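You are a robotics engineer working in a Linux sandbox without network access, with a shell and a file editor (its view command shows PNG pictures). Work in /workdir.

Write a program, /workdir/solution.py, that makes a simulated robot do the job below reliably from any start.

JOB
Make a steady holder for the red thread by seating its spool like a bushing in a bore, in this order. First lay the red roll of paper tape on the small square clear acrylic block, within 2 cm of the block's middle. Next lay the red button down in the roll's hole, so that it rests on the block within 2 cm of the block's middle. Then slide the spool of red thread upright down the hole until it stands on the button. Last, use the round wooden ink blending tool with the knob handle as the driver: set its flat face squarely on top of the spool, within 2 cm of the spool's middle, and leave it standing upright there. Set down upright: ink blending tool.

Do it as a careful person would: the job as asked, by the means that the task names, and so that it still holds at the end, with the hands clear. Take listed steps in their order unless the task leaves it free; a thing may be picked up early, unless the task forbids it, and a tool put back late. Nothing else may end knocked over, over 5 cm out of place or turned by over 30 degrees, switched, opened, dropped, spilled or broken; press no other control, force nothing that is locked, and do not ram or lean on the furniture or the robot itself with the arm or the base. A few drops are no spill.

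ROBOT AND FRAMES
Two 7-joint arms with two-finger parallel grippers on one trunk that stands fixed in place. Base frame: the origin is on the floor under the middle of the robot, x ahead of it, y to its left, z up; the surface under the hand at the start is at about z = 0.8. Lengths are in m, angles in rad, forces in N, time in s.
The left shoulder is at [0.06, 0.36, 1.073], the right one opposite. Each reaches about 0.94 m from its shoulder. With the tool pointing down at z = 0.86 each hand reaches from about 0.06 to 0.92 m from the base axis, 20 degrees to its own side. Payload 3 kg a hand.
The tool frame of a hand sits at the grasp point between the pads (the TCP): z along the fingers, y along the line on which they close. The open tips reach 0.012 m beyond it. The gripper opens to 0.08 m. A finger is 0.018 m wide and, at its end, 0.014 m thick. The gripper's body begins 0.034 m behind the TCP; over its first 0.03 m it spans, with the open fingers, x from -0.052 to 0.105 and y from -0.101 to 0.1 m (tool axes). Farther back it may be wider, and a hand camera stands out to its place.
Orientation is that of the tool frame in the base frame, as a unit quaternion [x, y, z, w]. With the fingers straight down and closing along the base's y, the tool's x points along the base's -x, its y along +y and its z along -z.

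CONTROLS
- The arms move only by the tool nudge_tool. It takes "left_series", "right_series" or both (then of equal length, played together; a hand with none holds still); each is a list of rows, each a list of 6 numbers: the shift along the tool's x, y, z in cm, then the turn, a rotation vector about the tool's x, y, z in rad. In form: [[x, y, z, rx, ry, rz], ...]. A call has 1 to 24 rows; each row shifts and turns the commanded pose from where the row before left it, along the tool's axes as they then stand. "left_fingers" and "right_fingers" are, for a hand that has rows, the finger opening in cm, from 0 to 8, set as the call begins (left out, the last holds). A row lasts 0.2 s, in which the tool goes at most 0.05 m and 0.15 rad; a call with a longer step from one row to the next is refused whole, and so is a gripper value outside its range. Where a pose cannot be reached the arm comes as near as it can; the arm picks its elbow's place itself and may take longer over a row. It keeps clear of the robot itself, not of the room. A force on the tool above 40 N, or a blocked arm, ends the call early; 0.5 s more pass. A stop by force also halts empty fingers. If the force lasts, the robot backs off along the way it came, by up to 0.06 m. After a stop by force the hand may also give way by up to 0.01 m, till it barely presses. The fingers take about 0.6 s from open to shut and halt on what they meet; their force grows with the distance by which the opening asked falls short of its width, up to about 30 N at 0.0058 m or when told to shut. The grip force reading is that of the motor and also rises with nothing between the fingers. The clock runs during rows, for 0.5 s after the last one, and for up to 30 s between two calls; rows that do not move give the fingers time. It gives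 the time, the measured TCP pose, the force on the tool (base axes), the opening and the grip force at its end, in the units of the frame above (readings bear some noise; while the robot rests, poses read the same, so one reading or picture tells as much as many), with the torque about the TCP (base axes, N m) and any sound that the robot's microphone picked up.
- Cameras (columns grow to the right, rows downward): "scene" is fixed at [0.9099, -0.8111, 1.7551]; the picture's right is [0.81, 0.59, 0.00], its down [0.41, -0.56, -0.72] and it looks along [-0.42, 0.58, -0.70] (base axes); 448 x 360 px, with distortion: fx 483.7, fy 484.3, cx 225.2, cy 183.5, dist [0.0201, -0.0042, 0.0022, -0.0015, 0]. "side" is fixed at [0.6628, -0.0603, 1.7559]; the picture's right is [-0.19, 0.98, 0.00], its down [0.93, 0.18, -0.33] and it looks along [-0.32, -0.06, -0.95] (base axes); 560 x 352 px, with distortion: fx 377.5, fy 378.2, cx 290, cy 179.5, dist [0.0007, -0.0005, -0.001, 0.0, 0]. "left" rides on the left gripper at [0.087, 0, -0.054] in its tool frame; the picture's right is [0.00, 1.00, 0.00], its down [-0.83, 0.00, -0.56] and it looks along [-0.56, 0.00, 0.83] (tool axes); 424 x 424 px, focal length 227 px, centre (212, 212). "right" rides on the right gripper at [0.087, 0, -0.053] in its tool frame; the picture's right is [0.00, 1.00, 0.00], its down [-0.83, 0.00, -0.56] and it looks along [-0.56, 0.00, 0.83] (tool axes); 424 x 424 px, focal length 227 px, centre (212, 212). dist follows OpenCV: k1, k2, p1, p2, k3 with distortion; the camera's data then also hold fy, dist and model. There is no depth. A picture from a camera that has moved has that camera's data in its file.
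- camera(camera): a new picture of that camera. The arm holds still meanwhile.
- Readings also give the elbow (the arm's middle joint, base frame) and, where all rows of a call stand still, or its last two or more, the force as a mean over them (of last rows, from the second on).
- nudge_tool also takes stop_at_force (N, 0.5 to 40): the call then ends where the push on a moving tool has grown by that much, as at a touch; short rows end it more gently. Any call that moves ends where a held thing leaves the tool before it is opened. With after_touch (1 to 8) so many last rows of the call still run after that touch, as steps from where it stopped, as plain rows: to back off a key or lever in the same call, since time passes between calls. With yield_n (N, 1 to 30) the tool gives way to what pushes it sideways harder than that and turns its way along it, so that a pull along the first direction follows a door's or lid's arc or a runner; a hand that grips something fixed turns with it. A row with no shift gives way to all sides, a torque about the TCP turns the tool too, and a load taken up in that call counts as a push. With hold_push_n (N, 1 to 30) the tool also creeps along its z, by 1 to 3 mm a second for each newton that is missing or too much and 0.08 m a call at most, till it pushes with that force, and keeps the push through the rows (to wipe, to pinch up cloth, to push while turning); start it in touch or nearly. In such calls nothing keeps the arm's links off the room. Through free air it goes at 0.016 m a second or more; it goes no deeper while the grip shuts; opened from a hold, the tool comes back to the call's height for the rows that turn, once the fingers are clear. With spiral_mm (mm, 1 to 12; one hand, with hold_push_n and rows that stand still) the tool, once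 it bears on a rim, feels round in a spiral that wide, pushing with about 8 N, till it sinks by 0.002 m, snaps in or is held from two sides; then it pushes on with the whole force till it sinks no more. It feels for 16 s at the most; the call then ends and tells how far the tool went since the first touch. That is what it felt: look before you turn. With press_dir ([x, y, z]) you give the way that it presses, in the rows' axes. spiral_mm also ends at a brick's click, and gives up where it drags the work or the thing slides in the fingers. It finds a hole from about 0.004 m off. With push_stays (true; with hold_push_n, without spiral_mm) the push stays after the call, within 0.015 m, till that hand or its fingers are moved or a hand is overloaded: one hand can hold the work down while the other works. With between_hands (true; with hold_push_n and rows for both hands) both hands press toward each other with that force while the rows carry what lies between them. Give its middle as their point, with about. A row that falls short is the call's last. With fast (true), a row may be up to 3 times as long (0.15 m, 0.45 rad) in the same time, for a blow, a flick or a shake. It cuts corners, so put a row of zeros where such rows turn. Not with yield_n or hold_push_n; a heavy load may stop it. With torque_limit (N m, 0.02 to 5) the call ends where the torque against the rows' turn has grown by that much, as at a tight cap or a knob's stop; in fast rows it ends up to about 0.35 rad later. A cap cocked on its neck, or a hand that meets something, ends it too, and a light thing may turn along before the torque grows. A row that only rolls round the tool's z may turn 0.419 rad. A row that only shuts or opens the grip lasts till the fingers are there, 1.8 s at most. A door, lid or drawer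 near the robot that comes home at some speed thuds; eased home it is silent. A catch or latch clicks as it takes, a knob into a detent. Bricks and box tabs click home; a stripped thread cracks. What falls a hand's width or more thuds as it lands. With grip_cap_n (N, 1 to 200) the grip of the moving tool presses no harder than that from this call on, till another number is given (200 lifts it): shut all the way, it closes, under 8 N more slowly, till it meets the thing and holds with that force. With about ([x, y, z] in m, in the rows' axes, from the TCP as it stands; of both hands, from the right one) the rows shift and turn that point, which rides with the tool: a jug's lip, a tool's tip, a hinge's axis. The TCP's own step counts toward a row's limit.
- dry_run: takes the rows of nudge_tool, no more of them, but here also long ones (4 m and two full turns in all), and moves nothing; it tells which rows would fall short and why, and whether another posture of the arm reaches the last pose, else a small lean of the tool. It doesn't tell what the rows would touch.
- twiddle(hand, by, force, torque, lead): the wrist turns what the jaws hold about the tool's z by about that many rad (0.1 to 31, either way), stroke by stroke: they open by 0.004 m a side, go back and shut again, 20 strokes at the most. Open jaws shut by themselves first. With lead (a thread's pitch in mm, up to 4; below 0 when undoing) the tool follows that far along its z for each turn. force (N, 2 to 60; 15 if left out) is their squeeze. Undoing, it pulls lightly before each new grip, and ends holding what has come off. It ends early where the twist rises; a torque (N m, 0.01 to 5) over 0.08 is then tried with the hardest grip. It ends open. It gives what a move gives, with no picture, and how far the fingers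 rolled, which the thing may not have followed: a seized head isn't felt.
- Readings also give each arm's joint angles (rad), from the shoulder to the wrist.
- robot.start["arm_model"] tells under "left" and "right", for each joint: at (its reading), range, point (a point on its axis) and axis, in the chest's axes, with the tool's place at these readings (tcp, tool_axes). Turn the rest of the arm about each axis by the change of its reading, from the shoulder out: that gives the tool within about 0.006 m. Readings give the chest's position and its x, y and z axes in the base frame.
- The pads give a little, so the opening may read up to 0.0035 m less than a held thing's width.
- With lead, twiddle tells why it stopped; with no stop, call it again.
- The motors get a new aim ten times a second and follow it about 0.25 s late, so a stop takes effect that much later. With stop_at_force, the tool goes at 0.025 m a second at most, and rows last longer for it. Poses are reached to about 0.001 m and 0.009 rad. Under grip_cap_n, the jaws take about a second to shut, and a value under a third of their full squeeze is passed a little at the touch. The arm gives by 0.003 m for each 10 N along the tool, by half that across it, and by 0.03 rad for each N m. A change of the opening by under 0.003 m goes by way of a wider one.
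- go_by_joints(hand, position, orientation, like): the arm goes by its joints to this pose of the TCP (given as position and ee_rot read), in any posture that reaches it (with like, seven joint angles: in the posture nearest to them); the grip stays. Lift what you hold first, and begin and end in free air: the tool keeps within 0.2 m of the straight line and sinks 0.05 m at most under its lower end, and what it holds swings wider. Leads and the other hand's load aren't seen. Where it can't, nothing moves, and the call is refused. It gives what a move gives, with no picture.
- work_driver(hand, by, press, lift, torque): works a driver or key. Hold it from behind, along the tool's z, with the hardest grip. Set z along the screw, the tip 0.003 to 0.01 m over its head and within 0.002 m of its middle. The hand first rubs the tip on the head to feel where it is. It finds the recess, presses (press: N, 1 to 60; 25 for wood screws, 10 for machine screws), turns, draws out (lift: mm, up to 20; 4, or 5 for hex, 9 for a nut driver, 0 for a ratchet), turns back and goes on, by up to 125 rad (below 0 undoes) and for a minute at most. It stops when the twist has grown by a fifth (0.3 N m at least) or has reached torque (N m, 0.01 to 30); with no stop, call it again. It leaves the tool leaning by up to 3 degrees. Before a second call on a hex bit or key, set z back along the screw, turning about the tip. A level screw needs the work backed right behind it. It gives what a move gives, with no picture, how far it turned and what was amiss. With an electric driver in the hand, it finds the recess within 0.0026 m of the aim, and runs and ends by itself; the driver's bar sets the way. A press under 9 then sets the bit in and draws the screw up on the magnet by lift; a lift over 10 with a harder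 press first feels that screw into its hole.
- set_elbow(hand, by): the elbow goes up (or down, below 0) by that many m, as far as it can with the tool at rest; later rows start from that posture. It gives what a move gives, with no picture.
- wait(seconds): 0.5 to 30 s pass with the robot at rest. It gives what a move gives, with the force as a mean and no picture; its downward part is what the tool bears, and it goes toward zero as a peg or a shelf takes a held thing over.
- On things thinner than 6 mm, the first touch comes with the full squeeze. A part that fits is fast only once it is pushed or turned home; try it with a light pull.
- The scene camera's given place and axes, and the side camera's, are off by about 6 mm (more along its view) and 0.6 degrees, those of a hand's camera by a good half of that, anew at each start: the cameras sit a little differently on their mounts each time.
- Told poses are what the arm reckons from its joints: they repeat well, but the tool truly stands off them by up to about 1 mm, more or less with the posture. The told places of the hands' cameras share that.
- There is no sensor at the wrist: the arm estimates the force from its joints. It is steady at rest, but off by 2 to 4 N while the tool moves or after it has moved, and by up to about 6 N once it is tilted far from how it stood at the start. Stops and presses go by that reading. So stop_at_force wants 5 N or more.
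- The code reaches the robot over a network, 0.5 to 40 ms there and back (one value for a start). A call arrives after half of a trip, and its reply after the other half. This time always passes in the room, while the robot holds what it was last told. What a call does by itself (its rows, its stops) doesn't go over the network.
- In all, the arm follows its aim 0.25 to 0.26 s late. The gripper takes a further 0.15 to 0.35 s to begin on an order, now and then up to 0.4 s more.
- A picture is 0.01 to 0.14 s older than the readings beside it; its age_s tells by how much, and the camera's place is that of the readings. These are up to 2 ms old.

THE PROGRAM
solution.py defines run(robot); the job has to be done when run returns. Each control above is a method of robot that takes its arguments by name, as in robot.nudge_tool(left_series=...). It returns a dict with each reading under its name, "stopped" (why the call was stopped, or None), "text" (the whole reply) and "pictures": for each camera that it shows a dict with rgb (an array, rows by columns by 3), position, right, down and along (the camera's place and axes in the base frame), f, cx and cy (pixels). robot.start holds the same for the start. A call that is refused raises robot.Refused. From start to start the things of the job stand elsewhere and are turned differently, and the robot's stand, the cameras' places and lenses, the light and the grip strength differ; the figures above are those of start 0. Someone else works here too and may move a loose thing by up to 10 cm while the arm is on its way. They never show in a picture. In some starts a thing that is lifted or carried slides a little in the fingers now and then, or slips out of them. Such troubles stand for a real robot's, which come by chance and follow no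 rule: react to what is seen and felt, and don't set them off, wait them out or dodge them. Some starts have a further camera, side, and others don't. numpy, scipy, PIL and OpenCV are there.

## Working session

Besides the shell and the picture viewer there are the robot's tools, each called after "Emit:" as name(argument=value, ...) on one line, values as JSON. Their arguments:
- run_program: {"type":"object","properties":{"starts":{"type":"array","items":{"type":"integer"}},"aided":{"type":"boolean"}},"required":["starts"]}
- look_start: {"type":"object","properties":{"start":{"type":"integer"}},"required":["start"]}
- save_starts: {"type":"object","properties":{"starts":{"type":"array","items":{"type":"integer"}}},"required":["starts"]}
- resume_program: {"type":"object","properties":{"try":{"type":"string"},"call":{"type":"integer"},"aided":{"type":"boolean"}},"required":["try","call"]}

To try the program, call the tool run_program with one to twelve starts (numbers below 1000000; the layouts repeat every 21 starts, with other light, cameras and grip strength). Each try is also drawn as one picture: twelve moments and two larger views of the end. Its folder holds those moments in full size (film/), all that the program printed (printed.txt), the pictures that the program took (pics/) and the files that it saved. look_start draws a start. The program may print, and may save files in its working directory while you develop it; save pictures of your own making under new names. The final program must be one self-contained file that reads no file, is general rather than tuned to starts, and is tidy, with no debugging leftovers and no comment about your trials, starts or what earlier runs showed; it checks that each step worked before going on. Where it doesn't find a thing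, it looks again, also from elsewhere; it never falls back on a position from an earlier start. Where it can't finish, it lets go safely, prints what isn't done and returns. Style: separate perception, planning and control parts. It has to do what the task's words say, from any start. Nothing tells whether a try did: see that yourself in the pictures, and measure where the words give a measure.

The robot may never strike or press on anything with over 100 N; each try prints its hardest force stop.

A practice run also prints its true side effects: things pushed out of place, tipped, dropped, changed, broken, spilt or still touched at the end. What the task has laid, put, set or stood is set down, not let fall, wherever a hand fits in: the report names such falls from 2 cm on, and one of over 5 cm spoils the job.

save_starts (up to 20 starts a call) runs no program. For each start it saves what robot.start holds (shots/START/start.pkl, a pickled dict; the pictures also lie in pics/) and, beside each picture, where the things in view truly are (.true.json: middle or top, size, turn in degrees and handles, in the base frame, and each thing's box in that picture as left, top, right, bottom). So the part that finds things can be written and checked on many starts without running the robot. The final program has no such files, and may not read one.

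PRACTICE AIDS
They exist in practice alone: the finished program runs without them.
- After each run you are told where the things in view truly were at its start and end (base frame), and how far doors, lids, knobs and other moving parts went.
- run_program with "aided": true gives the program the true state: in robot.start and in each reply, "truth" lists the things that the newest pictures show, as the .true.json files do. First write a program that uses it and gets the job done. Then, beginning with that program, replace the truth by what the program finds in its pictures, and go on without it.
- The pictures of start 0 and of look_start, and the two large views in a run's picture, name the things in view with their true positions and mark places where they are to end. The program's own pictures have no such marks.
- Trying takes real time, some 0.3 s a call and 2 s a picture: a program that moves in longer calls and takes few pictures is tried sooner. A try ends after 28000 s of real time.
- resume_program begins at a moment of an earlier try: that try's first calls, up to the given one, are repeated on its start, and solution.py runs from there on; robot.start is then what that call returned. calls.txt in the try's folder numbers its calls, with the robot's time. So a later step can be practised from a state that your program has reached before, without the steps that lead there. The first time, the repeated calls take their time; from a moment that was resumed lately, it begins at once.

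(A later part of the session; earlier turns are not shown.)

```bash
cd /workdir; cat src/50_bench*; cat src/90_debug*
```

```text
# =====================================================================================
# Looking and handling
# =====================================================================================

SURVEY_ROUNDS = 3   # different ways of looking over the table
MOST_SURVEYS = 10
MOST_PICKS = 12
HEADROOM = 10 * MM  # between the empty hand and the tallest thing


class Bench:
    """The two arms and what is known of the things on the table."""

    def __init__(self, robot):
        self.arms = {side: Arm(robot, side) for side in ("left", "right")}
        self.reaches = {side: arm.reach for side, arm in self.arms.items()}
        self.busy = None    # the side of the arm that is over the table while the other is parked
        self.things = {}    # shape: body, as last seen
        self.traces = {}    # shape: the point near which a thing went missing
        self.homes = {}     # shape: where a thing last stood on the table
        self.leads = {shape: [] for shape in SHAPES}  # further places where a thing may be
        self.touched = set()  # shapes that have been handled and so may have fallen
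        self.block = None   # the middle of the block's top face
        self.block_leads = []
        self.surveys = 0

    def others(self, shape):
        return [body for body in self.things.values() if body.shape is not shape]

    def spots_for(self, shape):
        taken = [body.middle for body in self.others(shape)] + ([] if self.block is None else [self.block])
        return free_spots(self.homes.get(shape), taken)

    # ----- moving -----

    def safe_height(self, arm):
        """The height of the TCP at which the empty hand passes over everything."""
        tallest = max([TABLE_Z + TOOL.height] + [body.top[2] for body in self.things.values()])
        hang = max(tip_depth(0.6), arm.aim.position[2] - hand_points(arm.aim, 0.0)[:, 2].min())
        return tallest + hang + HEADROOM

    def go(self, arm, pose, opening=None):
        if arm.load is None:
            if arm.wound_up:
                arm.travel(easy_pose(arm.side), self.safe_height(arm))
                arm.unwind()
            arm.travel(pose, self.safe_height(arm), opening)
        else:
            arm.move(*carry_route(arm.reach, arm.aim, pose, arm.load, self.others(arm.load.shape)))

    def use(self, side):
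        """An arm, with the other one out of its way."""
        if self.busy != side:
            for other in self.arms.values():
                if other.side != side:
                    self.go(other, parking_pose(other.side))
            self.busy = side
        return self.arms[side]

    def park(self):
        for arm in self.arms.values():
            self.go(arm, parking_pose(arm.side))

    def look_from(self, arm, pose):
        """A view from a pose, or from as near to it as the arm comes."""
        with suppress(OutOfReach):
            self.go(arm, pose, WIDE_OPEN)
        return arm.look()

    def arm_to_see(self, point, exactly=False):
        """The arm that best shows a point from several sides."""
        def merit(side):
            reach = self.reaches[side]
            count = len(survey_vantages(reach, point, reach.bearing(point), 0.0))
            return count > 1 and (self.arms[side].camera.calibrated or not exactly), side == self.busy, count
        return self.use(max(self.arms, key=merit))

    def views_round(self, point):
        """Views of the table round a point, from different sides."""
        arm = self.arm_to_see(point)
        poses = survey_vantages(arm.reach, point, arm.reach.bearing(point), self.safe_height(arm), 0.14)
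        return [self.look_from(arm, pose) for pose in poses]

    # ----- finding -----

    def survey(self, round_, shapes, block=False):
        """Look over the whole table with both hands and note where the things seem to be."""
        self.surveys += 1
        if self.surveys > MOST_SURVEYS:
            return
        views = []
        arms = sorted(self.arms.values(), key=lambda arm: arm.side != self.busy)
        self.busy = None
        for stations in zip(*(survey_stations(arm.side, round_) for arm in arms)):
            for arm, station in zip(arms, stations):
                self.go(arm, station, 0.0)
            views += [arm.look() for arm in arms]
        for shape in shapes:
            self.leads[shape] = self.leads_in(views, shape)[:3]
            self.follow_lead(shape)
        if block:
            self.block_leads = rank_blocks(views)[:4]

    def leads_in(self, views, shape):
        """Likely places of a thing, except where another thing was seen more surely."""
        return [lead for lead in rank(views, shape, shape in self.touched)
                if not any(gap(lead.middle, other.middle) < 15 * MM and other.score > lead.score
                           for other in self.others(shape))]

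    def follow_lead(self, shape):
        if self.leads[shape]:
            self.things[shape] = self.leads[shape].pop(0)

    def lose(self, body):
        """Note that a thing is not where it was thought to be."""
        self.things.pop(body.shape, None)
        self.traces[body.shape] = at_height(body.middle, TABLE_Z)

    def whereabouts(self, shape):
        """The likeliest place of a thing. One that is missing is sought near by, then everywhere."""
        if shape not in self.things and shape in self.traces:
            leads = self.leads_in(self.views_round(self.traces.pop(shape)), shape)
            self.leads[shape][:0] = [lead for lead in leads[:2] if lead.score > shape.least_score - 0.05]
        if shape not in self.things:
            self.follow_lead(shape)
        for round_ in range(SURVEY_ROUNDS):
            if shape not in self.things:
                self.survey(round_, [shape])
        if shape not in self.things:
            raise Trouble(f"the {shape.name} is nowhere to be seen")
        return self.things[shape]

    def find_block(self):
        """Find the block and confirm it from close by."""
        if self.block is not None:
            self.block_leads.insert(0, Block(self.block, 1.0))
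        for round_ in range(SURVEY_ROUNDS):
            if not self.block_leads:
                self.survey(round_, [], block=True)
            while self.block_leads:
                lead = self.block_leads.pop(0).middle
                sightings = [block for view in self.views_round(lead) for block in search_blocks(view, lead, 0.12)[:1]]
                best = max(sightings, key=lambda block: block.score, default=None)
                agreeing = [block.middle for block in sightings if gap(block.middle, best.middle) < 15 * MM]
                if len(agreeing) > 1 and best.score > 0.75:
                    self.block = np.mean(agreeing, axis=0) + UP * (BLOCK_HEIGHT / 2 + 2 * MM)
                    return self.block
        raise Trouble("the small acrylic block is nowhere to be seen")

    def calibrate(self, arm):
        """Find how an arm's camera sits on its mount by viewing one thing from all round."""
        tours = [(body, calibration_tour(arm.reach, body, self.safe_height(arm)))
                 for body in self.things.values() if body.shape is not TOOL and not body.lying]
        body, tour = max(tours, key=lambda option: len(option[1]) - (option[0].shape is BUTTON), default=(None, []))
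        if len(tour) < 4:
            raise Trouble(f"the {arm.side} camera has nothing to be calibrated on")
        views, others = [], self.others(body.shape)
        for pose in tour:
            views.append(self.look_from(arm, pose))
            seen = recognise(views[-1], body, others)
            if seen is None:
                return self.lose(body)
            if gap(seen.foot, body.foot) > 20 * MM:
                return self.note(seen)
        arm.camera.calibrated = all(arm.camera.calibrate([(view, fit(view, body, 14, others)) for view in views])
                                    for _ in range(2))
        if not arm.camera.calibrated:
            self.note(seen)

    def note(self, body):
        self.things[body.shape] = body

    def measure(self, arm, guess, heading=None):
        """A thing's exact place from two sides, and the views; None if it is not near the guess."""
        others = self.others(guess.shape)
        heading = arm.aim.heading if heading is None else heading
        summit = at_height(guess.middle, max(guess.top[2], guess.middle[2]))
        views = []
        for pose in survey_vantages(arm.reach, summit, heading, self.safe_height(arm)):
            views.append(self.look_from(arm, pose))
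            for earlier in views[:-1]:
                body = triangulate([earlier, views[-1]], guess, others)
                if body is not None:
                    self.note(body)
                    return body, [earlier, views[-1]]
        return None, views

    def confirm(self, guess):
        """Measure a thing with the arm that sees it best; one that is not near the guess is noted as lost."""
        body, views = self.measure(self.arm_to_see(guess.foot, exactly=True), guess)
        if body is None:
            self.lose(guess)
        return body, views

    # ----- handling -----

    def plan(self, body, foot, sides, clutter=None):
        """The next transfer by one of the arms on a thing's way to a place, and the body as it is then taken.

        A lying thing is stood up first; one that no single arm can bring there goes by way of a free spot.
        """
        reaches = {side: self.reaches[side] for side in sides}
        others, spots = self.others(body.shape), self.spots_for(body.shape)
        if body.lying:
            return plan_righting(reaches, body, spots, others)
        goals = chain([foot], relay_spots(self.reaches, body.shape, foot, spots, others))
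        plans = (plan_transfer(reaches, body, goal, others, self.busy, clutter) for goal in goals)
        return next(filter(None, plans), None), body

    def fetch(self, shape, foot):
        """Pick a thing up to bring its foot to a place; gives the arm and the pose for that place."""
        measured, refuted = [], []  # places where it was seen from close by, and where it was not
        for _ in range(MOST_PICKS):
            guess = self.whereabouts(shape)
            plan = self.plan(guess, foot, self.arms)[0]
            if plan is None:
                self.things.pop(shape)
                continue
            arm = self.use(plan.side)
            if not arm.camera.calibrated:
                self.calibrate(arm)
                continue
            body, views = self.measure(arm, guess, plan.pick.heading)
            if body is None:
                self.lose(guess)
                if any(gap(guess.middle, point) < 20 * MM for point in refuted):
                    self.traces.pop(shape)
                refuted.append(guess.middle)
                continue
            if body.ground < TABLE_Z + 1.5 * MM:
                body = body.moved(UP * (TABLE_Z - body.ground))
            if not body.lying and body.ground < TABLE_Z + 6 * MM:
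                self.homes[shape] = body.foot
            plan, body = self.plan(body, foot, [arm.side], clutter_round(views[0], body))
            again = any(gap(body.foot, point) < 2 * MM for point in measured)
            measured.append(body.foot)
            if plan is not None and self.grasp(arm, body, plan.pick, again):
                if plan.foot is foot:
                    return arm, plan.place
                self.release(arm, self.set_down(arm, plan.place, plan.foot))
        raise Trouble(f"the {shape.name} could not be picked up")

    def grasp(self, arm, body, pose, again):
        """Close the fingers round a measured thing; False if that fails or if it seems to have gone.

        One that has again been measured in the same place is taken to be there, and the fingers keep closer to it.
        """
        shape = body.shape
        summit = body.ground + (2 * shape.radius if body.lying else shape.height)
        opening = shape.grip_width + FINGER_ROOM * (0.6 if again else 1.0)
        self.go(arm, pose.at_least(summit + tip_depth(pose.lean) + 10 * MM), opening)
        arm.settle(pose.position, within=0.6 * MM)
        if not again:
            still = fit(arm.look(), body, 4, self.others(shape))
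            if gap(still.foot, body.foot) > 3 * MM or still.score < 0.6 * shape.least_score:
                return False
        self.touched.add(shape)
        closed = self.reach_down(arm, pose, shape is BUTTON) and arm.set_opening(0.0)
        if closed and abs(arm.opening - shape.grip_width) < 3 * MM:
            closing = arm.axes[:, 1]
            arm.take(body.moved(closing * ((arm.tcp - body.point(shape.grip_height)) @ closing)))
            self.things.pop(shape)
            return True
        arm.reach.setbacks.append(pose)
        self.let_go(arm, shape)
        return False

    def reach_down(self, arm, pose, to_ground):
        """Bring the open fingers down to a grip pose; False if they land on something before.

        For a flat thing the fingertips feel for the ground and then just clear it.
        """
        height = pose.position[2]
        if not arm.lower(height + 4 * MM, beyond=0.0, step=4 * MM):
            arm.settle(pose.position, within=0.6 * MM)
            if not to_ground:
                arm.lower(height, beyond=0.0, step=1 * MM)
            elif arm.lower(height, beyond=7 * MM, step=0.3 * MM):
                arm.play([arm.aim.moved(0.6 * MM * UP)] * (1 + DWELL_ROWS))
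        return -3.5 * MM < arm.tcp[2] - height < 2 * MM

    def let_go(self, arm, shape):
        """Open the fingers and draw the hand straight up."""
        arm.load = None
        arm.set_opening(shape.grip_width + FINGER_ROOM)
        arm.move(arm.aim.at_least(self.safe_height(arm)))

    def bring(self, arm, place, foot):
        """Move the load's foot exactly to a point, with the hand turned as in place."""
        self.go(arm, replace(place, position=foot - place.axes @ arm.load.foot))
        arm.settle(foot, arm.load.foot)

    def set_down(self, arm, place, foot, start=PASSING_GAP):
        """Lower the load over a point, from start above it, till it touches; gives it as it then stands."""
        self.bring(arm, place, foot + start * UP)
        arm.touch_down(arm.tcp[2] - (arm.carried[0].foot - foot)[2])
        return Body(arm.load.shape, at_height(arm.carried[0].foot, foot[2]), score=1.0)

    def release(self, arm, body):
        self.note(body)
        self.let_go(arm, body.shape)

    def set_aside(self, shape):
        spot = self.spots_for(shape)[0]
        arm, place = self.fetch(shape, spot)
        self.release(arm, self.set_down(arm, place, spot))

    def put_back(self):
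        """Set whatever is held down on a free spot."""
        for arm in self.arms.values():
            for body in arm.carried:
                arm.adopt_pose()
                for spot in self.spots_for(body.shape):
                    place = best_grip(arm.reach, Body(body.shape, spot), arm.aim.lean, self.others(body.shape),
                                      near=arm.aim.heading)[1]
                    if place is not None:
                        self.release(arm, self.set_down(arm, place, spot))
                        break


# ---- debug shim ----
import pickle, traceback, functools, time as _time
_LOG = []
_OUT = open('debug.txt', 'w', buffering=1); _print = print
def print(*a, **k):
    _print(*a, file=_OUT)
    if a and isinstance(a[0], str) and not a[0].startswith('  '): _print(*a)
_SHORT = {'red paper tape roll': 'roll', 'small acrylic block': 'block', 'thread spool': 'spool', 'ink blending tool': 'tool', 'button': 'btn'}
_STACK = []
class _Spy:
    def __init__(s, robot):
        s._r = robot; s.start = robot.start; s.Refused = robot.Refused; s.last = robot.start; s.n = 0; s.seen = {}
    def _truth(s, r):
        for t in r.get('truth') or []:
            if t['name'] in _SHORT:
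                k = _SHORT[t['name']]; c = np.array(t['centre'])
                if k == 'btn':
                    old = s.seen.setdefault('btns', [])
                    if not any(np.linalg.norm(c - o) < 0.0015 for o in old): old.append(c); print('      TRUE btn', c, t['tilt'])
                elif k not in s.seen or np.linalg.norm(s.seen[k][0] - c) > 0.0005 or s.seen[k][1] != t['tilt']:
                    s.seen[k] = (c, t['tilt']); print('      TRUE', k, c, t['tilt'])
    def nudge_tool(s, **kw):
        s.n += 1
        r = s.last = s._r.nudge_tool(**kw); side = 'left' if 'left_series' in kw else 'right'
        print(f"    {s.n} {'/'.join(_STACK[-2:])} {side[0]} rows {len(kw[side+'_series'])} t {r['time']} p {r[side+'_position']} F {r[side+'_contact_force']} w {r[side+'_width']}", (r['stopped'] or '')[:150], *[f'{k}={v}' for k, v in r.items() if 'sound' in k or 'heard' in k])
        return r
    def camera(s, camera):
        s.n += 1
        r = s._r.camera(camera=camera)
        _LOG.append((f"{s.n} {'/'.join(_STACK[-3:-1])}", camera, r['pictures'][camera], {k: v for k, v in s.last.items() if k not in ('pictures', 'truth')}, r.get('truth'), _CTX()))
        print(f'    {s.n} pic {len(_LOG)-1}'); s._truth(r)
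        if _BENCH and camera in _BENCH[0].arms:
            arm = _BENCH[0].arms[camera]
            for b in arm.carried:
                for t in r.get('truth') or []:
                    d = np.array(t['centre']) - b.middle
                    if t['name'] in _SHORT and np.linalg.norm(d) < 0.015: print('  HAND', b.shape.name, 'true-believed (tool mm)', (d @ arm.axes * 1000).round(1), 'tilt', t['tilt'])
        return r
    def __getattr__(s, k):
        f = getattr(s._r, k)
        def g(**kw):
            s.n += 1; r = f(**kw); print('   ', s.n, k, r.get('stopped'))
            if 'left_position' in r: s.last = r
            return r
        return g
def _fmt(v):
    if isinstance(v, Body): return f'{v.shape.name}{(v.foot*1000).round(1).tolist()}' + ('' if v.axis[2] > 0.99999 else f'ax{v.axis.round(3).tolist()}') + f's{v.score:.2f}'
    if isinstance(v, Block): return f'block{(v.middle*1000).round().tolist()}s{v.score:.2f}'
    if isinstance(v, Pose): return f'pose{(v.position*1000).round(1).tolist()}h{v.heading:.2f}l{v.lean:.2f}'
    if isinstance(v, Transfer): return f'{v.side} {_fmt(v.pick)} {_fmt(v.place)}'
    if isinstance(v, Arm): return v.side
    if isinstance(v, View): return 'view'
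    if isinstance(v, (list, tuple)): return '[' + ', '.join(_fmt(x) for x in v[:5]) + ']'
    if isinstance(v, np.ndarray): return str((v*1000).round(1).tolist()) if v.size < 7 else 'arr'
    return str(v)
def _wrap(f, name, show=True):
    @functools.wraps(f)
    def g(*a, **k):
        _STACK.append(name)
        try:
            r = f(*a, **k)
        except Trouble as t:
            print('  !!', name, t); raise
        finally:
            _STACK.pop()
        if show and 'rank_blocks' not in _STACK: print('  >', name, _fmt(r), (a[0].error * 1000).round(1) if isinstance(a[0], Camera) else '')
        return r
    return g
_BENCH = []
def _CTX():
    if not _BENCH: return None
    b = _BENCH[0]
    pack = lambda x: (x.shape.name, x.foot, x.axis, x.score)
    return dict(told={s: (a.camera.told_place, a.camera.told_axes) for s, a in b.arms.items()}, error={s: a.camera.error.copy() for s, a in b.arms.items()}, cal={s: a.camera.calibrated for s, a in b.arms.items()},
                things=[pack(x) for x in b.things.values()], carried={s: [pack(x) for x in a.carried] for s, a in b.arms.items()})
_init = Bench.__init__
def _binit(s, r): _init(s, r); _BENCH[:] = [s]
Bench.__init__ = _binit
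for _n in ('rank', 'rank_blocks', 'triangulate', 'recognise', 'button_in_hole', 'plan_transfer', 'search_blocks', 'fit_load', 'fit_landed', 'plan_righting', 'fit_stack', 'plan_relay'):
    if _n in globals(): globals()[_n] = _wrap(globals()[_n], _n)
for _c, _quiet in ((Job, ('views_of', 'placed')), (Bench, ('others', 'safe_height', 'explained', 'note', 'follow_lead', 'go', 'use', 'look_from', 'spots_for', 'plan', 'arm_to_see', 'views_round', 'look_past_load'))):
    for _n, _f in list(vars(_c).items()):
        if callable(_f) and not _n.startswith('_') and _n not in _quiet: setattr(_c, _n, _wrap(_f, _n))
for _n in ('settle', 'lower', 'set_opening', 'look'): setattr(Arm, _n, _wrap(getattr(Arm, _n), _n, False))
Camera.calibrate = _wrap(Camera.calibrate, 'camcal')
_run = run
def run(robot):
    t0 = _time.process_time()
    _work = Job.work
    def work(s):
        try: _work(s)
        except Exception: print(traceback.format_exc()); raise
    Job.work = work
    try:
        _run(_Spy(robot))
    except Exception:
        traceback.print_exc(); print(traceback.format_exc())
    print('cpu', round(_time.process_time() - t0))
    pickle.dump(_LOG, open('log.pkl', 'wb'))
```

```bash
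cd /workdir; cat src/20_perception*
```

```text
# =====================================================================================
# Perception
# =====================================================================================

BRIGHTNESS_WEIGHT = 0.1  # shadows change the brightness, so it counts for less than the hue
MISFIT_WEIGHTS = np.array([1.0, 1.0, 2.0])
OVERSAMPLING = 4
SEARCH_TILE = 32         # px
UPRIGHT = 0.045          # the slant up to which a thing counts as upright
CONTACT_GAP = 0.35 * MM  # between the outlines of things that touch
SQUARE_5 = np.ones((5, 5), np.uint8)
PERCHES = (0.0, 7 * MM, 14 * MM, 29 * MM)  # heights over the table at which a fallen thing is tried


class Camera:
    """A hand camera and its mount, which is refined from sightings of things at rest."""

    MOUNT_DOUBT = np.array([4 * MM] * 3 + [0.007] * 3)
    SIGHTING_DOUBT = 0.25  # px

    def __init__(self, picture, tcp, tool_axes):
        axes = np.column_stack([picture[key] for key in ("right", "down", "along")])
        self.told_place = tool_axes.T @ (np.asarray(picture["position"]) - tcp)
        self.told_axes = Rotation.from_matrix(tool_axes.T @ axes).as_matrix()
        self.focal = picture["f"]
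        self.centre = np.array([picture["cx"], picture["cy"]]) - 0.5
        self.error = np.zeros(6)  # shift and turn of the mount in the tool frame
        self.calibrated = False

    def frame(self, tcp, tool_axes):
        turn = Rotation.from_rotvec(self.error[3:]).as_matrix()
        return tcp + tool_axes @ (self.told_place + self.error[:3]), tool_axes @ turn @ self.told_axes

    def calibrate(self, sightings):
        """Fit the mount to (view, body) sightings of one thing; False if they do not agree."""
        marks = [(view, view.project(body.top)) for view, body in sightings]
        top = np.mean([body.top for _, body in sightings], axis=0)
        before = self.error

        def misses(unknowns):
            self.error = unknowns[:6] * self.MOUNT_DOUBT
            point = top + MM * np.append(unknowns[6:], 0)
            off = [(view.project(point) - pixel) / self.SIGHTING_DOUBT for view, pixel in marks]
            return np.concatenate(off + [unknowns[:6]])

        fit = least_squares(misses, np.zeros(8))
        agree = np.abs(misses(fit.x)).max() < 4
        if not agree:
            self.error = before
        return agree


@dataclass
class View:
    """A picture of a hand camera, with the hand's pose, opening and load when it was taken."""
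    rgb: np.ndarray
    camera: Camera
    tcp: np.ndarray
    tool_axes: np.ndarray
    opening: float
    carried: list

    @property
    def eye(self):
        return self.camera.frame(self.tcp, self.tool_axes)[0]

    def project(self, points):
        eye, axes = self.camera.frame(self.tcp, self.tool_axes)
        local = (points - eye) @ axes
        return self.camera.focal * local[..., :2] / np.maximum(local[..., 2:], 10 * MM) + self.camera.centre

    def cast(self, pixel, z):
        """The point at height z that a pixel shows, or None if its ray does not go down to z."""
        eye, axes = self.camera.frame(self.tcp, self.tool_axes)
        ray = axes @ np.append((pixel - self.camera.centre) / self.camera.focal, 1.0)
        return eye + ray * (z - eye[2]) / ray[2] if ray[2] < -0.2 else None

    def shows(self, point):
        column, row = np.round(self.project(point)).astype(int)
        rows, columns = self.free.shape
        return 0 <= row < rows and 0 <= column < columns and bool(self.free[row, column])

    @cached_property
    def free(self):
        """1 where the hand is not in the way."""
        mask = np.ones(self.rgb.shape[:2], np.uint8)
        pad = (2 if self.camera.calibrated else 6) * MM
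        inner = self.opening / 2
        parts = [[(x, y, -34 * MM + pad) for x in (-0.1, 32 * MM) for y in (-0.1, 0.1)]]
        for side in (-1, 1):
            corners = [(inner - pad, 13 * MM + pad), (inner + 14 * MM + pad, 13 * MM + pad),
                       (inner - pad, -34 * MM), (inner + 30 * MM + pad, -34 * MM)]
            parts.append([(x, side * y, z) for x in (-10 * MM - pad, 10 * MM + pad) for y, z in corners])
        for part in parts:
            pixels = self.project(self.tcp + np.array(part) @ self.tool_axes.T)
            cv2.fillConvexPoly(mask, cv2.convexHull(np.round(pixels).astype(np.int32)), 0)
        return mask

    @cached_property
    def colours(self):
        """Per pixel green / red, blue / red and weighted log brightness, balanced on the table."""
        red, green, blue = cv2.split(cv2.GaussianBlur(self.rgb.astype(np.float32), (0, 0), 0.6) + 4)
        hue = np.dstack([green / red, blue / red]).clip(0, 1.3)
        wooden = (hue[..., 0] > 0.68) & (hue[..., 1] < np.minimum(0.85, hue[..., 0] - 0.07)) & (self.free > 0)
        if wooden.mean() > 0.1:
            hue *= np.array(TABLE[:2]) / np.median(hue[wooden], axis=0)
        return np.dstack([hue, BRIGHTNESS_WEIGHT * np.log(red / np.median(red))]).astype(np.float32)

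    def from_above(self, layer, points):
        """A picture layer looked up at a grid of points; beyond the picture it is zero."""
        pixels = self.project(points).astype(np.float32)
        return cv2.remap(layer, pixels[..., 0], pixels[..., 1], cv2.INTER_LINEAR)


def level_grid(centre, half_side, step, turn=0.0):
    """Points of a level square round centre; rows advance along the compass angle turn."""
    offsets = step * np.arange(-round(half_side / step), round(half_side / step) + 1)
    return centre + offsets[:, None, None] * level(turn) + offsets[None, :, None] * level(turn + np.pi / 2)


def colour_code(colour):
    return np.array([colour[0], colour[1], BRIGHTNESS_WEIGHT * np.log(colour[2])], np.float32)


def visible_bands(view, body):
    """A body's bands as (pixel points, colour), in the order in which they cover each other."""
    ring = body.ring(1.0, 0.0) - body.foot
    outline = body.shape.outline
    rings = view.project(np.array([body.point(MM * h) + MM * r * ring for r, h, _ in outline]))
    eye_height = (view.eye - body.foot) @ body.axis / MM
    bands = []
    for index, ((r0, h0, _), (r1, h1, colour)) in enumerate(zip(outline, outline[1:])):
        if h0 != h1 or (r0 > r1) == (eye_height > h0):
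            bands.append((abs((h0 + h1) / 2 - eye_height), max(r0, r1), index, colour))
    return [(rings[index:index + 2].reshape(-1, 2), colour) for _, _, index, colour in sorted(bands, reverse=True)]


def paint(bands, corner, size):
    """For each colour, the share of each pixel that it covers in a window of the picture."""
    palette = sorted({colour for _, colour in bands})
    canvas = np.zeros((size[1] * OVERSAMPLING, size[0] * OVERSAMPLING), np.uint8)
    for points, colour in bands:
        fine = np.round(((points - corner + 0.5) * OVERSAMPLING - 0.5) * 16).astype(np.int32)
        cv2.fillConvexPoly(canvas, cv2.convexHull(fine), palette.index(colour) + 1, shift=4)
    shares = [cv2.resize((canvas == index + 1).astype(np.float32), tuple(size), interpolation=cv2.INTER_AREA)
              for index in range(len(palette))]
    return palette, np.dstack(shares)


def window(layer, corner, size):
    """A part of a picture layer; beyond the picture it is zero."""
    shift = np.array([[1, 0, -corner[0]], [0, 1, -corner[1]]], np.float32)
    return cv2.warpAffine(layer, shift, tuple(size), flags=cv2.INTER_NEAREST)


class Template:
    """How a stack of bodies, the lowest first, and a narrow border round it should look in a view.

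    Pixels that the hand or other bodies take up are left out.
    """

    def __init__(self, view, stack, others=()):
        self.view = view
        points = np.vstack([points for body in stack for points, _ in visible_bands(view, body)])
        points = points.clip(-100, np.array(view.free.shape[::-1]) + 100)
        border = int(np.clip(5 * MM * view.camera.focal / np.linalg.norm(stack[-1].middle - view.eye), 4, 7))
        self.corner = np.floor(points.min(axis=0)).astype(int) - border
        self.size = np.ceil(points.max(axis=0)).astype(int) + border + 1 - self.corner
        palette, shares = self.draw(stack)
        self.colours = np.array([colour_code(colour) for colour in palette + [TABLE]])
        self.cover = shares.sum(axis=2)
        self.mask = cv2.distanceTransform((self.cover < 0.5).astype(np.uint8), cv2.DIST_L2, 3) <= border
        self.seen = self.mask & (window(view.free, self.corner, self.size) > 0)
        solid = shares[..., [colour != HOLLOW for colour in palette]].sum(axis=2)
        for other in [*others, *view.carried]:
            if all(other.shape is not body.shape for body in stack):
                cover = paint(visible_bands(view, other), self.corner, self.size)[1].sum(axis=2)
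                taken = cv2.dilate(cover, SQUARE_5) > 0.1
                if other.middle[2] < stack[0].middle[2]:
                    taken &= cv2.erode(solid, SQUARE_5) < 0.9
                self.seen &= ~taken

    def draw(self, stack):
        bands = [band for body in stack for band in visible_bands(self.view, body)]
        palette, shares = paint(bands, self.corner, self.size)
        self.shares = cv2.GaussianBlur(np.dstack([shares, 1 - shares.sum(axis=2)]), (0, 0), 1.0)
        return palette, shares

    def samples(self):
        return self.shares[self.seen], window(self.view.colours, self.corner, self.size)[self.seen]

    def adopt_colours(self):
        """Take each part's colour from the picture, so that only the outline is compared."""
        shares, found = self.samples()
        pull = 3 * np.eye(len(self.colours))
        self.colours = np.linalg.solve(shares.T @ shares + pull, shares.T @ found + pull @ self.colours)

    def misfit(self, stack):
        """What is left of the picture when the best colouring of a slightly moved stack is taken from it."""
        self.draw(stack)
        shares, found = self.samples()
        colours = np.linalg.solve(shares.T @ shares + 0.1 * np.eye(shares.shape[1]), shares.T @ found)
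        return ((shares @ colours - found) * MISFIT_WEIGHTS).ravel()

    def best_shift(self, reach, mask):
        """The shift in px, up to reach, at which the template is most like the picture, and that likeness."""
        scene = window(self.view.colours, self.corner - reach, self.size + 2 * reach)
        scene[window(self.view.free, self.corner - reach, self.size + 2 * reach) == 0] = self.colours[-1]
        likeness = cv2.matchTemplate(scene, (self.shares @ self.colours).astype(np.float32),
                                     cv2.TM_CCOEFF_NORMED, mask=mask.astype(np.uint8))
        likeness = np.nan_to_num(likeness, posinf=0, neginf=0)
        row, column = np.unravel_index(likeness.argmax(), likeness.shape)
        shift = np.array([column, row], float) - reach
        if 0 < min(row, column) and max(row, column) < 2 * reach:
            for axis, (before, peak, after) in enumerate((likeness[row, column - 1:column + 2],
                                                          likeness[row - 1:row + 2, column])):
                shift[axis] += 0.5 * (after - before) / max(2 * peak - before - after, 1e-6)
        return shift, likeness[row, column]

    def score(self):
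        """Likeness of the picture to the thing's own colours, marked down if it is too faint."""
        shares, found = self.samples()
        around = shares[:, -1] > 0.9
        if around.sum() < 10 or self.cover[self.seen].sum() < 0.4 * self.cover.sum():
            return 0.0
        expected = shares @ np.vstack([self.colours[:-1], np.median(found[around], axis=0)])
        expected, found = expected - expected.mean(axis=0), found - found.mean(axis=0)
        shared = np.sum(expected * found)
        strength = shared / np.sum(expected ** 2)
        likeness = shared / np.sqrt(np.sum(expected ** 2) * np.sum(found ** 2) + 1e-9)
        return float(likeness * np.clip(strength / 0.45, 0, 1))


def shifted(view, body, shift):
    """The body slid at its height so that its picture moves by shift px."""
    middle = view.cast(view.project(body.middle) + shift, body.middle[2])
    return body if middle is None else body.moved(middle - body.middle)


def fit(view, guess, reach=8, others=(), base=()):
    """The guess slid at its height to where it fits the view best, with its score; its base slides along."""
    def template_of(body):
        return Template(view, [part.moved(body.foot - guess.foot) for part in base] + [body], others)

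    body = guess
    for round_ in range(4):
        template = template_of(body)
        if template.seen.sum() < 30:
            return replace(body, score=0.0)
        if round_:
            template.adopt_colours()
        body = shifted(view, body, template.best_shift(2 if round_ else reach, template.seen)[0])
    return replace(body, score=template_of(body).score())


def align(view, body, others=()):
    """A lying body turned and slid to where it fits the view best."""
    for step in (0.2, 0.1, 0.05) if body.lying else ():
        fits = [fit(view, body.turned(angle * UP), 3, others) for angle in (-step, 0, step)]
        body = max(fits, key=lambda found: found.score)
    return body


def in_work_area(point):
    return all(low < value < high for value, (low, high) in zip(point, WORK_AREA))


def search(view, shape, lying=False):
    """Wherever in a view the shape seems to stand or lie on the table, the best match first."""
    rows, columns = view.free.shape
    warmest = min(colour[1] for _, _, colour in shape.outline[1:])
    warm = (view.colours[..., 1] < 0.3 * warmest + 0.7 * TABLE[1]) & (view.free > 0)
    promising = cv2.dilate(warm.astype(np.uint8), np.ones((2 * SEARCH_TILE,) * 2))
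    hits = []
    for row, column, stance in product(range(SEARCH_TILE // 2, rows, SEARCH_TILE),
                                       range(SEARCH_TILE // 2, columns, SEARCH_TILE), resting(shape, lying)):
        if not promising[row, column]:
            continue
        middle = view.cast(np.array([column, row]), stance.middle[2])
        if middle is None or not in_work_area(middle) or np.linalg.norm(middle - view.eye) > 0.65:
            continue
        guess = stance.moved(middle - stance.middle)
        template = Template(view, [guess])
        shift, likeness = template.best_shift(SEARCH_TILE // 2 + 1, template.mask)
        if likeness > 0.45:
            hits.append(replace(shifted(view, guess, shift), score=likeness))
    hits.sort(key=lambda hit: -hit.score)
    return [align(view, body) for body in distinct(fit(view, hit, reach=3) for hit in hits[:40])[:6]]


def distinct(bodies):
    """The bodies by falling score, without repeats of one place."""
    kept = []
    for body in sorted(bodies, key=lambda body: -body.score):
        if all(gap(body.middle, other.middle) > 15 * MM for other in kept):
            kept.append(body)
    return kept


@dataclass(frozen=True)
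class Block:
    """The clear block: the middle of its top face and how well it matched."""
    middle: np.ndarray
    score: float


def block_scores(view, points, step):
    """For each point of a level grid, how clearly a square of the block's size dims the ground there."""
    light = np.log(view.from_above(view.rgb.astype(np.float32).mean(axis=2), points) + 4)
    light = cv2.morphologyEx(light, cv2.MORPH_CLOSE, np.ones((round(7 * MM / step),) * 2))
    layers = np.dstack([light, view.from_above(view.colours, points)[..., :2],
                        view.from_above(view.free.astype(np.float32), points)])
    inner, outer, third = (round(length / step) for length in
                           (BLOCK_SIDE / 2 - 3 * MM, BLOCK_SIDE / 2 + 6 * MM, BLOCK_SIDE / 3))
    sides = []
    for axis in (0, 1):
        strips = cv2.blur(layers, (third | 1, 3) if axis == 0 else (3, third | 1))
        for side in (-1, 1):
            inside, outside = (np.roll(strips, side * distance, axis) for distance in (inner, outer))
            dimming = outside[..., 0] - inside[..., 0]
            tint = np.abs(outside[..., 1:3] - inside[..., 1:3]).max(axis=2)
            clear = np.minimum((0.9 - dimming) / 0.3, (0.2 - tint) / 0.08)
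            edge = np.minimum(np.tanh(dimming / 0.13), clear).clip(-0.5, 1)
            edge *= np.minimum(inside[..., 3], outside[..., 3]) > 0.99
            sides.append(sum(np.roll(edge, along, 1 - axis) for along in (-third, 0, third)) / 3)
    total = 0.7 * np.mean(sides, axis=0) + 0.3 * np.min(sides, axis=0)
    total[:outer], total[-outer:], total[:, :outer], total[:, -outer:] = 0, 0, 0, 0
    return cv2.GaussianBlur(total, (0, 0), 1.0)


def search_blocks(view, centre, half_side, step=1.5 * MM):
    """Wherever round centre the clear block seems to lie, the best match first."""
    found = []
    for turn in np.radians(np.arange(0, 90, 7.5)):
        points = level_grid(at_height(centre, TABLE_Z + BLOCK_HEIGHT / 2), half_side + BLOCK_SIDE, step, turn)
        scores = block_scores(view, points, step)
        peaks = (scores >= cv2.dilate(scores, np.ones((15, 15)))) & (scores > 0.3)
        found += [Block(point, float(score)) for point, score in zip(points[peaks], scores[peaks])
                  if in_work_area(point) and gap(point, centre) <= half_side]
    return distinct(found)


def rank(views, shape, fallen=False):
    """Likely places of a thing, the best first, judged by all the views that show them.

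    A thing that has fallen may also lie on its side, or on top of something else.
    """
    def judged(lead):
        scores = [fit(view, lead, reach=5).score for view in views
                  if view.shows(lead.middle) and np.linalg.norm(lead.middle - view.eye) < 0.55]
        scores = [score for score in scores if score > 0]
        return replace(lead, score=(sum(scores) + 0.5) / (len(scores) + 1))

    leads = []
    for view, lying in product(views, (False, True) if fallen else (False,)):
        for body in search(view, shape, lying):
            ray = view.eye - body.middle
            leads += [judged(body.moved(ray * rise / ray[2])) for rise in (PERCHES if fallen else (0.0,))
                      if body.score > 0.5]
    return [lead for lead in distinct(leads) if lead.score > 0.5]


def rank_blocks(views):
    """Likely places of the clear block, the best first, judged by the best two views of each."""
    found = [search_blocks(view, view.cast(view.camera.centre, TABLE_Z), 0.35, 2 * MM) for view in views]
    leads = []
    for lead in distinct(sum(found, [])):
        scores = sorted(max([block.score for block in blocks if gap(block.middle, lead.middle) < 20 * MM], default=0.3)
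                        for blocks in found)
        leads.append(replace(lead, score=float(np.mean(scores[-2:]))))
    return [lead for lead in distinct(leads) if lead.score > 0.45]


def triangulate(views, guess, others=()):
    """The body placed in all three directions from views of different sides; None if they disagree."""
    body = align(views[0], fit(views[0], guess, 14, others), others) if guess.lying else guess
    for first in (True, False):
        fits = [fit(view, body, 14 if first else 4, others) for view in views]
        rays = [found.middle - view.eye for view, found in zip(views, fits)]
        sideways = [AXES - np.outer(ray, ray) / (ray @ ray) for ray in rays]
        middle = np.linalg.solve(sum(sideways), sum(flat @ view.eye for flat, view in zip(sideways, views)))
        score = float(np.mean([found.score for found in fits]))
        if np.linalg.norm(middle - body.middle) > 40 * MM or score < 0.3:
            return None
        body = replace(body.moved(middle - body.middle), score=score)
        if first and body.shape is not BUTTON:
            body = polish(views, [body], slides(0, AXES) + tilts(0, body.across), others)[0]
            body = body.turned(-body.tilt) if body.slant < UPRIGHT else body
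    miss = max(np.linalg.norm(flat @ (middle - view.eye)) for flat, view in zip(sideways, views))
    return body if may_rest(body) and miss < 1.5 * MM and body.score >= body.shape.least_score else None


def may_rest(body):
    """Whether a thing could stay where it seems to be: neither in the air nor half fallen."""
    highest = TABLE_Z + PERCHES[-1] + (SPOOL.height if body.shape is TOOL else 0.0)
    return body.ground < highest + 5 * MM and not 0.6 < body.slant < 1.2


def polish(views, stack, freedoms, others=()):
    """A stack of bodies moved by least squares to where its drawing matches the views best.

    Each freedom names a body by its index, and a shift and a turn of one small step.
    """
    def nudged(amounts):
        bodies = list(stack)
        for amount, (index, shift, turn) in zip(amounts, freedoms):
            bodies[index] = bodies[index].moved(amount * shift).turned(amount * turn)
        return bodies

    def misfit(amounts):
        return np.concatenate([template.misfit(nudged(amounts)) for template in templates])

    amounts = np.zeros(len(freedoms))
    for _ in range(12):
        templates = [Template(view, nudged(amounts), others) for view in views]
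        slopes = np.column_stack([misfit(amounts + step) - misfit(amounts - step) for step in np.eye(len(amounts))]) / 2
        left = misfit(amounts)
        weights = (1 + (left / 0.1) ** 2) ** -0.5
        change = np.linalg.lstsq(slopes * weights[:, None], -left * weights, rcond=None)[0].clip(-5, 5)
        amounts += 1.4 * change
        if np.abs(change).max() < 0.1:
            break
    return nudged(amounts)


def slides(index, directions):
    return [(index, 0.3 * MM * direction, np.zeros(3)) for direction in directions]


def tilts(index, axes):
    return [(index, np.zeros(3), 0.015 * axis) for axis in axes]


def swings(index, body):
    """Tilts of a held body round the place at which it is gripped."""
    lever = body.middle - body.point(body.shape.grip_height)
    return [(index, np.cross(turn, lever), turn) for _, _, turn in tilts(index, body.across)]


def clutter_round(view, body):
    """Points near a thing where something other than the bare table shows."""
    points = level_grid(at_height(body.middle, body.ground + 3 * MM), 70 * MM, 2 * MM)
    own = paint(visible_bands(view, body), np.zeros(2), view.free.shape[::-1])[1].sum(axis=2)
    seen = view.from_above(view.free * (cv2.dilate(own, np.ones((7, 7))) == 0), points) > 0
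    hue = view.from_above(view.colours, points)[..., :2]
    return points[seen & (np.abs(hue - TABLE[:2]).max(axis=2) > 0.17)]


def recognise(view, guess, others):
    """The thing at the guessed place or, if it has been moved, near it; None if it does not show."""
    body = fit(view, guess, 14, others)
    if body.score >= guess.shape.least_score:
        return body
    leads = [fit(view, lead, 3, others) for lead in search(view, guess.shape) if gap(lead.foot, guess.foot) < 0.16]
    return next((lead for lead in distinct(leads) if lead.score >= guess.shape.least_score), None)


def fit_landed(view, roll, others):
    """The roll and the held spool that has touched down on it, as one view shows them together.

    The touch tells how far the spool has slid down in the fingers, the picture how it has swung.
    """
    spool = view.carried[0]
    spool = spool.moved(UP * (roll.top[2] + CONTACT_GAP - spool.foot[2]))
    return polish([view], [roll, spool], slides(0, AXES[:2]) + slides(1, AXES[:2]) + swings(1, spool), others)


def fit_stack(views, support, body):
    """The exact place of a support, and the exact place and tilt of what stands on it."""
    return polish(views, [support, body], slides(0, AXES[:2]) + slides(1, AXES) + tilts(1, body.across))


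def button_in_hole(view, roll):
    """Whether a view from straight above shows the button lying flat in the roll's hole."""
    points = level_grid(roll.point(BUTTON.height), 14 * MM, 0.5 * MM)
    offsets = points - roll.point(BUTTON.height)
    red = (view.from_above(view.colours, points)[..., 0] < 0.66) & (np.linalg.norm(offsets, axis=2) < 13 * MM)
    share = red.sum() * (0.5 * MM) ** 2 / (np.pi * BUTTON.radius ** 2)
    return share > 0.7 and np.linalg.norm(offsets[red].mean(axis=0)) < 4 * MM
```

```bash
cd /workdir/dev; cat base.py ins.py harness.py; echo ------; cat e70.py; echo -----; cat e73.py; echo ------; cat e79.py; echo -----; cat e80.py
```

```text
import numpy as np, pickle, json
from scipy.spatial.transform import Rotation as Rot
def down(yaw=0.0, lean=0.0):
    return Rot.from_euler('z', yaw) * Rot.from_quat([0,1,0,0]) * Rot.from_euler('y', lean)
class W: last=None; log=[]; truth=None
class A:
    def __init__(s, robot, side):
        s.r=robot; s.side=side
        if W.last is None: W.last=robot.start; W.truth=robot.start.get('truth')
        s.sync()
    def sync(s): s.cp=s.p; s.cR=s.R
    @property
    def p(s): return np.array(W.last[s.side+'_position'])
    @property
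    def R(s): return Rot.from_quat(W.last[s.side+'_ee_rot'])
    def go(s,p,R=None,f=None,step=0.04,astep=0.14,say=True,hold=0,**kw):
        R=s.cR if R is None else R; p=np.array(p,float); p0,R0=s.cp,s.cR
        rv=(R0.inv()*R).as_rotvec()
        n=int(max(1,np.ceil(np.linalg.norm(p-p0)/step),np.ceil(np.linalg.norm(rv)/astep)))
        rows=[list(map(float,np.r_[(R0*Rot.from_rotvec(rv*i/n)).inv().apply((p-p0)/n)*100,rv/n])) for i in range(n)]+[[0.]*6]*hold
        s.cp,s.cR=p,R
        for i in range(0,len(rows),24):
            a={s.side+'_series':rows[i:i+24]}
            if f is not None: a[s.side+'_fingers']=f
            W.last=s.r.nudge_tool(**a,**kw)
            if W.last['stopped']: s.sync(); break
        if say: s.say('go',p,R)
        return W.last
    def settle(s,p,R=None,n=3,tol=0.0002):
        p=np.array(p,float)
        for i in range(n):
            e=p-s.p
            if np.linalg.norm(e)<tol: break
            s.go(s.cp+e,None,say=False); s.say('  settle',p,R)
    def say(s,tag,p=None,R=None):
        l=W.last
        print(tag,'t',l['time'],'p',s.p,'err',None if p is None else ((s.p-np.array(p))*1000).round(1),None if R is None else (R.inv()*s.R).as_rotvec().round(4),'F',l[s.side+'_contact_force'],'w',l[s.side+'_width'],l[s.side+'_finger_force'],'stop',(l['stopped'] or '')[:60],*[f'{k}={v}' for k,v in l.items() if not k.startswith(('left','right','chest','stop')) and k not in('text','time','stopped','truth','pictures','arm_model')])
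    def grip(s,f,n=1,**kw):
        W.last=s.r.nudge_tool(**{s.side+'_series':[[0]*6]*n,s.side+'_fingers':f},**kw); s.say('grip')
    def pic(s,tag,cam=None,show=()):
        cam=cam or s.side
        r=s.r.camera(camera=cam); W.truth=r.get('truth')
        W.log.append((tag,cam,r['pictures'][cam],{k:v for k,v in W.last.items() if k not in('pictures',)},r.get('truth')))
        print('pic',tag,[(x['name'].split()[-1],x['centre'],x['tilt']) for x in (W.truth or []) if x['name'].split()[-1] in show])
        return r['pictures'][cam]
def dump(name='log.pkl'): pickle.dump(W.log,open(name,'wb'))
def truth(name):
    return [np.array(x['centre']) for x in W.truth if x['name']==name]
class Ins:
    def __init__(s,H,b,hole,sign=1,axis='y'):
        s.H=H; s.b=np.array(b); s.hole=np.array(hole); s.R0=H.R
        u=s.R0.apply([sign,0,0] if axis=='y' else [0,sign,0]); u[2]=0; s.u=u/np.linalg.norm(u); s.v=np.cross([0,0,1],s.u); s.bias=np.zeros(3)
    def pose(s,x,h,a,t=0,c=0):
        Rn=Rot.from_rotvec(s.v*a+s.u*c)*s.R0
        return s.hole+s.u*x+s.v*t+[0,0,h]-Rn.apply(s.b),Rn
    def foot(s):
        f=s.H.p+s.H.R.apply(s.b)-s.hole; return np.array([f@s.u,f@s.v,f[2]])
    def F(s): return np.array([np.dot(W.last[s.H.side+'_contact_force'],a) for a in (s.u,s.v,[0,0,1])])
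    def rep(s,tag):
        S=['spool','roll','block']
        print('##',tag,'s,t,h',(s.foot()*1000).round(1),'tilt',round(np.degrees((s.H.R*s.R0.inv()).as_rotvec()@s.v),1),'F',s.F().round(1),'T',np.round([np.dot(W.last[s.H.side+'_ft_torque'],a) for a in (s.u,s.v)],2),(W.last['stopped'] or '')[:50],state(W.last['truth']),'w',W.last[s.H.side+'_width'])
    def step(s,F,a,x=0,c=0,gain=0.7,tag='',dmax=0.004):
        f=s.foot(); s.bias[:2]+=gain*(np.array([x,0])-f[:2]); s.bias[2]-=np.clip((F-s.F()[2])/2000,-dmax,dmax)
        s.H.go(*s.pose(x+s.bias[0],s.bias[2],a,s.bias[1],c),step=0.0015,astep=0.025,say=False); s.rep(f'{tag} F{F} a{a}')

class Resumed:
    def __init__(s,robot):
        s._r=robot; s.start=dict(robot.start); s.Refused=robot.Refused
        if len(s.start['pictures'])<2:
            s.start['pictures']={}
            for side in ('left','right'):
                r=robot.camera(camera=side); s.start['pictures'][side]=r['pictures'][side]
                s.start['truth']=(r.get('truth') or [])+(s.start.get('truth') or [] if side=='right' else [])
    def __getattr__(s,k): return getattr(s._r,k)
def thing(tr,name):
    return next((t for t in tr or [] if t['name'].split()[-1]==name),None)
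def state(tr):
    r,s=thing(tr,'roll'),thing(tr,'spool')
    if not(r and s): return 'unseen'
    d=(np.array(s['centre'])-r['centre'])*1000; a=np.radians(s['tilt'])
    return f"roll {r['centre']} y{r['yaw']} t{r['tilt']} spool d{d.round(0).tolist()} y{s['yaw']} t{s['tilt']} foot {s['centre'][2]*1000-21.45*np.cos(a)-829:.1f} low {s['centre'][2]*1000-21.45*np.cos(a)-13.75*np.sin(a)-818:.1f}"
------
def run(robot):
    rb=Resumed(robot); arm=Arm(rb,'left'); print(arm.aim, state(rb.start['truth']))
    a=np.radians(32); d=np.radians(209-360); axis=level(d)*np.sin(a)+UP*np.cos(a)
    foot=np.array([0.602,-0.063,0.843])-0.02145*axis; b=np.array([0,0,0.036])
    pose=Pose(foot+0.036*axis,d).turned(Body(SPOOL,foot,axis).tilt); print(pose,arm.reach.margin(pose))
    arm.move(pose.moved(0.05*axis),opening=0.045); arm.move(pose.moved(0.02*axis)); arm.play([pose.moved(x*axis) for x in (0.015,0.01,0.005,0,0,0,0)])
    arm.settle(pose.position)
    W.last=arm.readings; H=A(robot,'left'); H.pic('before'); print(state(W.truth)); H.grip(0,n=2); H.pic('gripped'); print(state(W.truth))
    R=H.R; H.cR=down(d)
    I=Ins(H,b,[0.611,-0.058,0.829],sign=-1); I.R0=down(d); I.u=level(d); I.v=np.cross(UP,I.u); H.cR=R
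    I.bias=I.foot(); I.rep('in')
    for F,aa in ((8,a),(14,a),(16,0.5),(18,0.44),(20,0.38),(22,0.32),(25,0.26),(28,0.2),(30,0.14),(30,0.08),(30,0.03),(30,0),(30,0)):
        I.step(F,aa,-0.0003); 
        if aa in (0.38,0.2,0): H.pic('r')
    dump()
-----
def run(robot):
    rb=Resumed(robot); arm=Arm(rb,'left')
    a=np.radians(32); d=np.radians(209-360); u=level(d); axis=u*np.sin(a)+UP*np.cos(a)
    edge=np.array([0.602,-0.063,0.843])+0.02145*axis+0.01375*(UP*np.sin(a)-u*np.cos(a)); b=np.array([0,0,0.0126])
    pose=Pose(edge+0.0126*UP+0.002*u,d)
    arm.move(pose.moved(0.03*UP),opening=0.0); arm.move(pose.moved(0.004*UP)); arm.settle(pose.position)
    W.last=arm.readings; H=A(robot,'left'); H.cp=arm.aim.position.copy(); H.cR=down(d)
    I=Ins(H,b,edge+0.002*u,sign=-1); I.R0=down(d); I.u=u; I.v=np.cross(UP,u); I.bias=I.foot(); I.rep('over')
    for F,x in ((8,0),(10,0),(18,-1),(26,-2),(32,-3),(34,-4),(34,-5.5),(35,-7),(35,-8.5),(35,-10),(35,-11.5),(35,-13),(35,-14.5),(35,-16),(35,-17.5),(35,-19),(35,-20.5),(35,-22),(35,-23.5),(35,-25),(35,-26.5)):
        f=I.foot(); I.bias[0]+=0.3*(getattr(I,'x',0)/1000-f[0])+ (x-getattr(I,'x',0))/1000; I.x=x
        I.bias[1]+=0.5*(0-f[1]); I.bias[2]-=np.clip((F-I.F()[2])/2800,-0.003,0.003)
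        H.go(*I.pose(I.bias[0],I.bias[2],0,I.bias[1]),step=0.001,say=False,hold=2); I.rep(f'F{F} x{x}')
        if W.last['stopped']: I.bias=I.foot()
        r=thing(W.last['truth'],'roll')
        if r and gap(r['centre'],[0.611,-0.058])>0.012: break
    H.pic('end'); H.go(H.p+[0,0,0.03],say=False,step=0.005); H.pic('up'); print(state(W.truth))
    dump()
------
def run(robot):
    d=np.radians(209-360); u=level(d)
    W.last=robot.start; H=A(robot,'left'); H.cR=down(d); b=np.array([0,0,0.0126])
    I=Ins(H,b,H.p+H.R.apply(b),sign=-1); I.R0=down(d); I.u=u; I.v=np.cross(UP,u); I.bias=I.foot(); H.cp=I.pose(I.bias[0],I.bias[2],0,I.bias[1])[0]; I.rep('start')
    for i in range(1,20):
        F,x=33,-1.2*i
        f=I.foot(); I.bias[0]+=0.15*(getattr(I,'x',0)/1000-f[0])+ (x-getattr(I,'x',0))/1000; I.x=x
        I.bias[1]+=0.4*(0-f[1]); I.bias[2]-=np.clip((F-I.F()[2])/3500,-0.002,0.002)
        H.go(*I.pose(I.bias[0],I.bias[2],0,I.bias[1]),step=0.001,say=False,hold=2); I.rep(f'x{x:.1f}')
        if W.last['stopped']: break
        r=thing(W.last['truth'],'roll'); s=thing(W.last['truth'],'spool')
        if r and gap(r['centre'],[0.614,-0.057])>0.017: break
        if s and s['tilt']<=1: break
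    if not W.last['stopped']:
        for i in range(3):
            H.go(H.cp+np.array([-0.001*u[0]*-1+0.0017*I.v[0],0.001*u[1]+0.0017*I.v[1],0.007]),step=0.003,say=False,hold=1); I.rep('ease')
    H.go(H.cp+[0,0,0.035],say=False,step=0.005); H.pic('up'); print(state(W.truth))
    dump()
-----
def run(robot):
    r=thing(robot.start['truth'],'roll'); c=np.array(r['centre']); side='left' if c[1]>0 else 'right'
    arm=Arm(robot,side); h=arm.reach.bearing(c); pose=Pose(at_height(c,0.8+0.018),h)
    arm.move(pose.moved(0.1*UP),opening=0.056); arm.move(pose.moved(0.03*UP)); arm.settle(pose.position); arm.play([arm.aim.moved(-x*UP) for x in (0.01,0.02,0.03,0.03,0.03)])
    for k in range(11):
        p=replace(arm.aim,heading=h+np.radians(4.5*k)); arm.play([p]*3,0.048); y0=thing(arm.readings['truth'],'roll')
        arm.set_opening(0.0); w=arm.opening; arm.play([p]*2)
        y1=thing(arm.readings['truth'],'roll'); y=arm.axes[:,1]; ca=np.degrees(np.arctan2(y[1],y[0]))
        print(k,'closing',round(ca,1),'yaw',y0 and y0['yaw'],y1 and y1['yaw'],'rel',y1 and round((ca-y1['yaw']+18)%36-18,1),'w',w,arm.opening,arm.readings[side+'_finger_force'])
        arm.set_opening(0.048)
    arm.move(arm.aim.moved(0.1*UP))
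```

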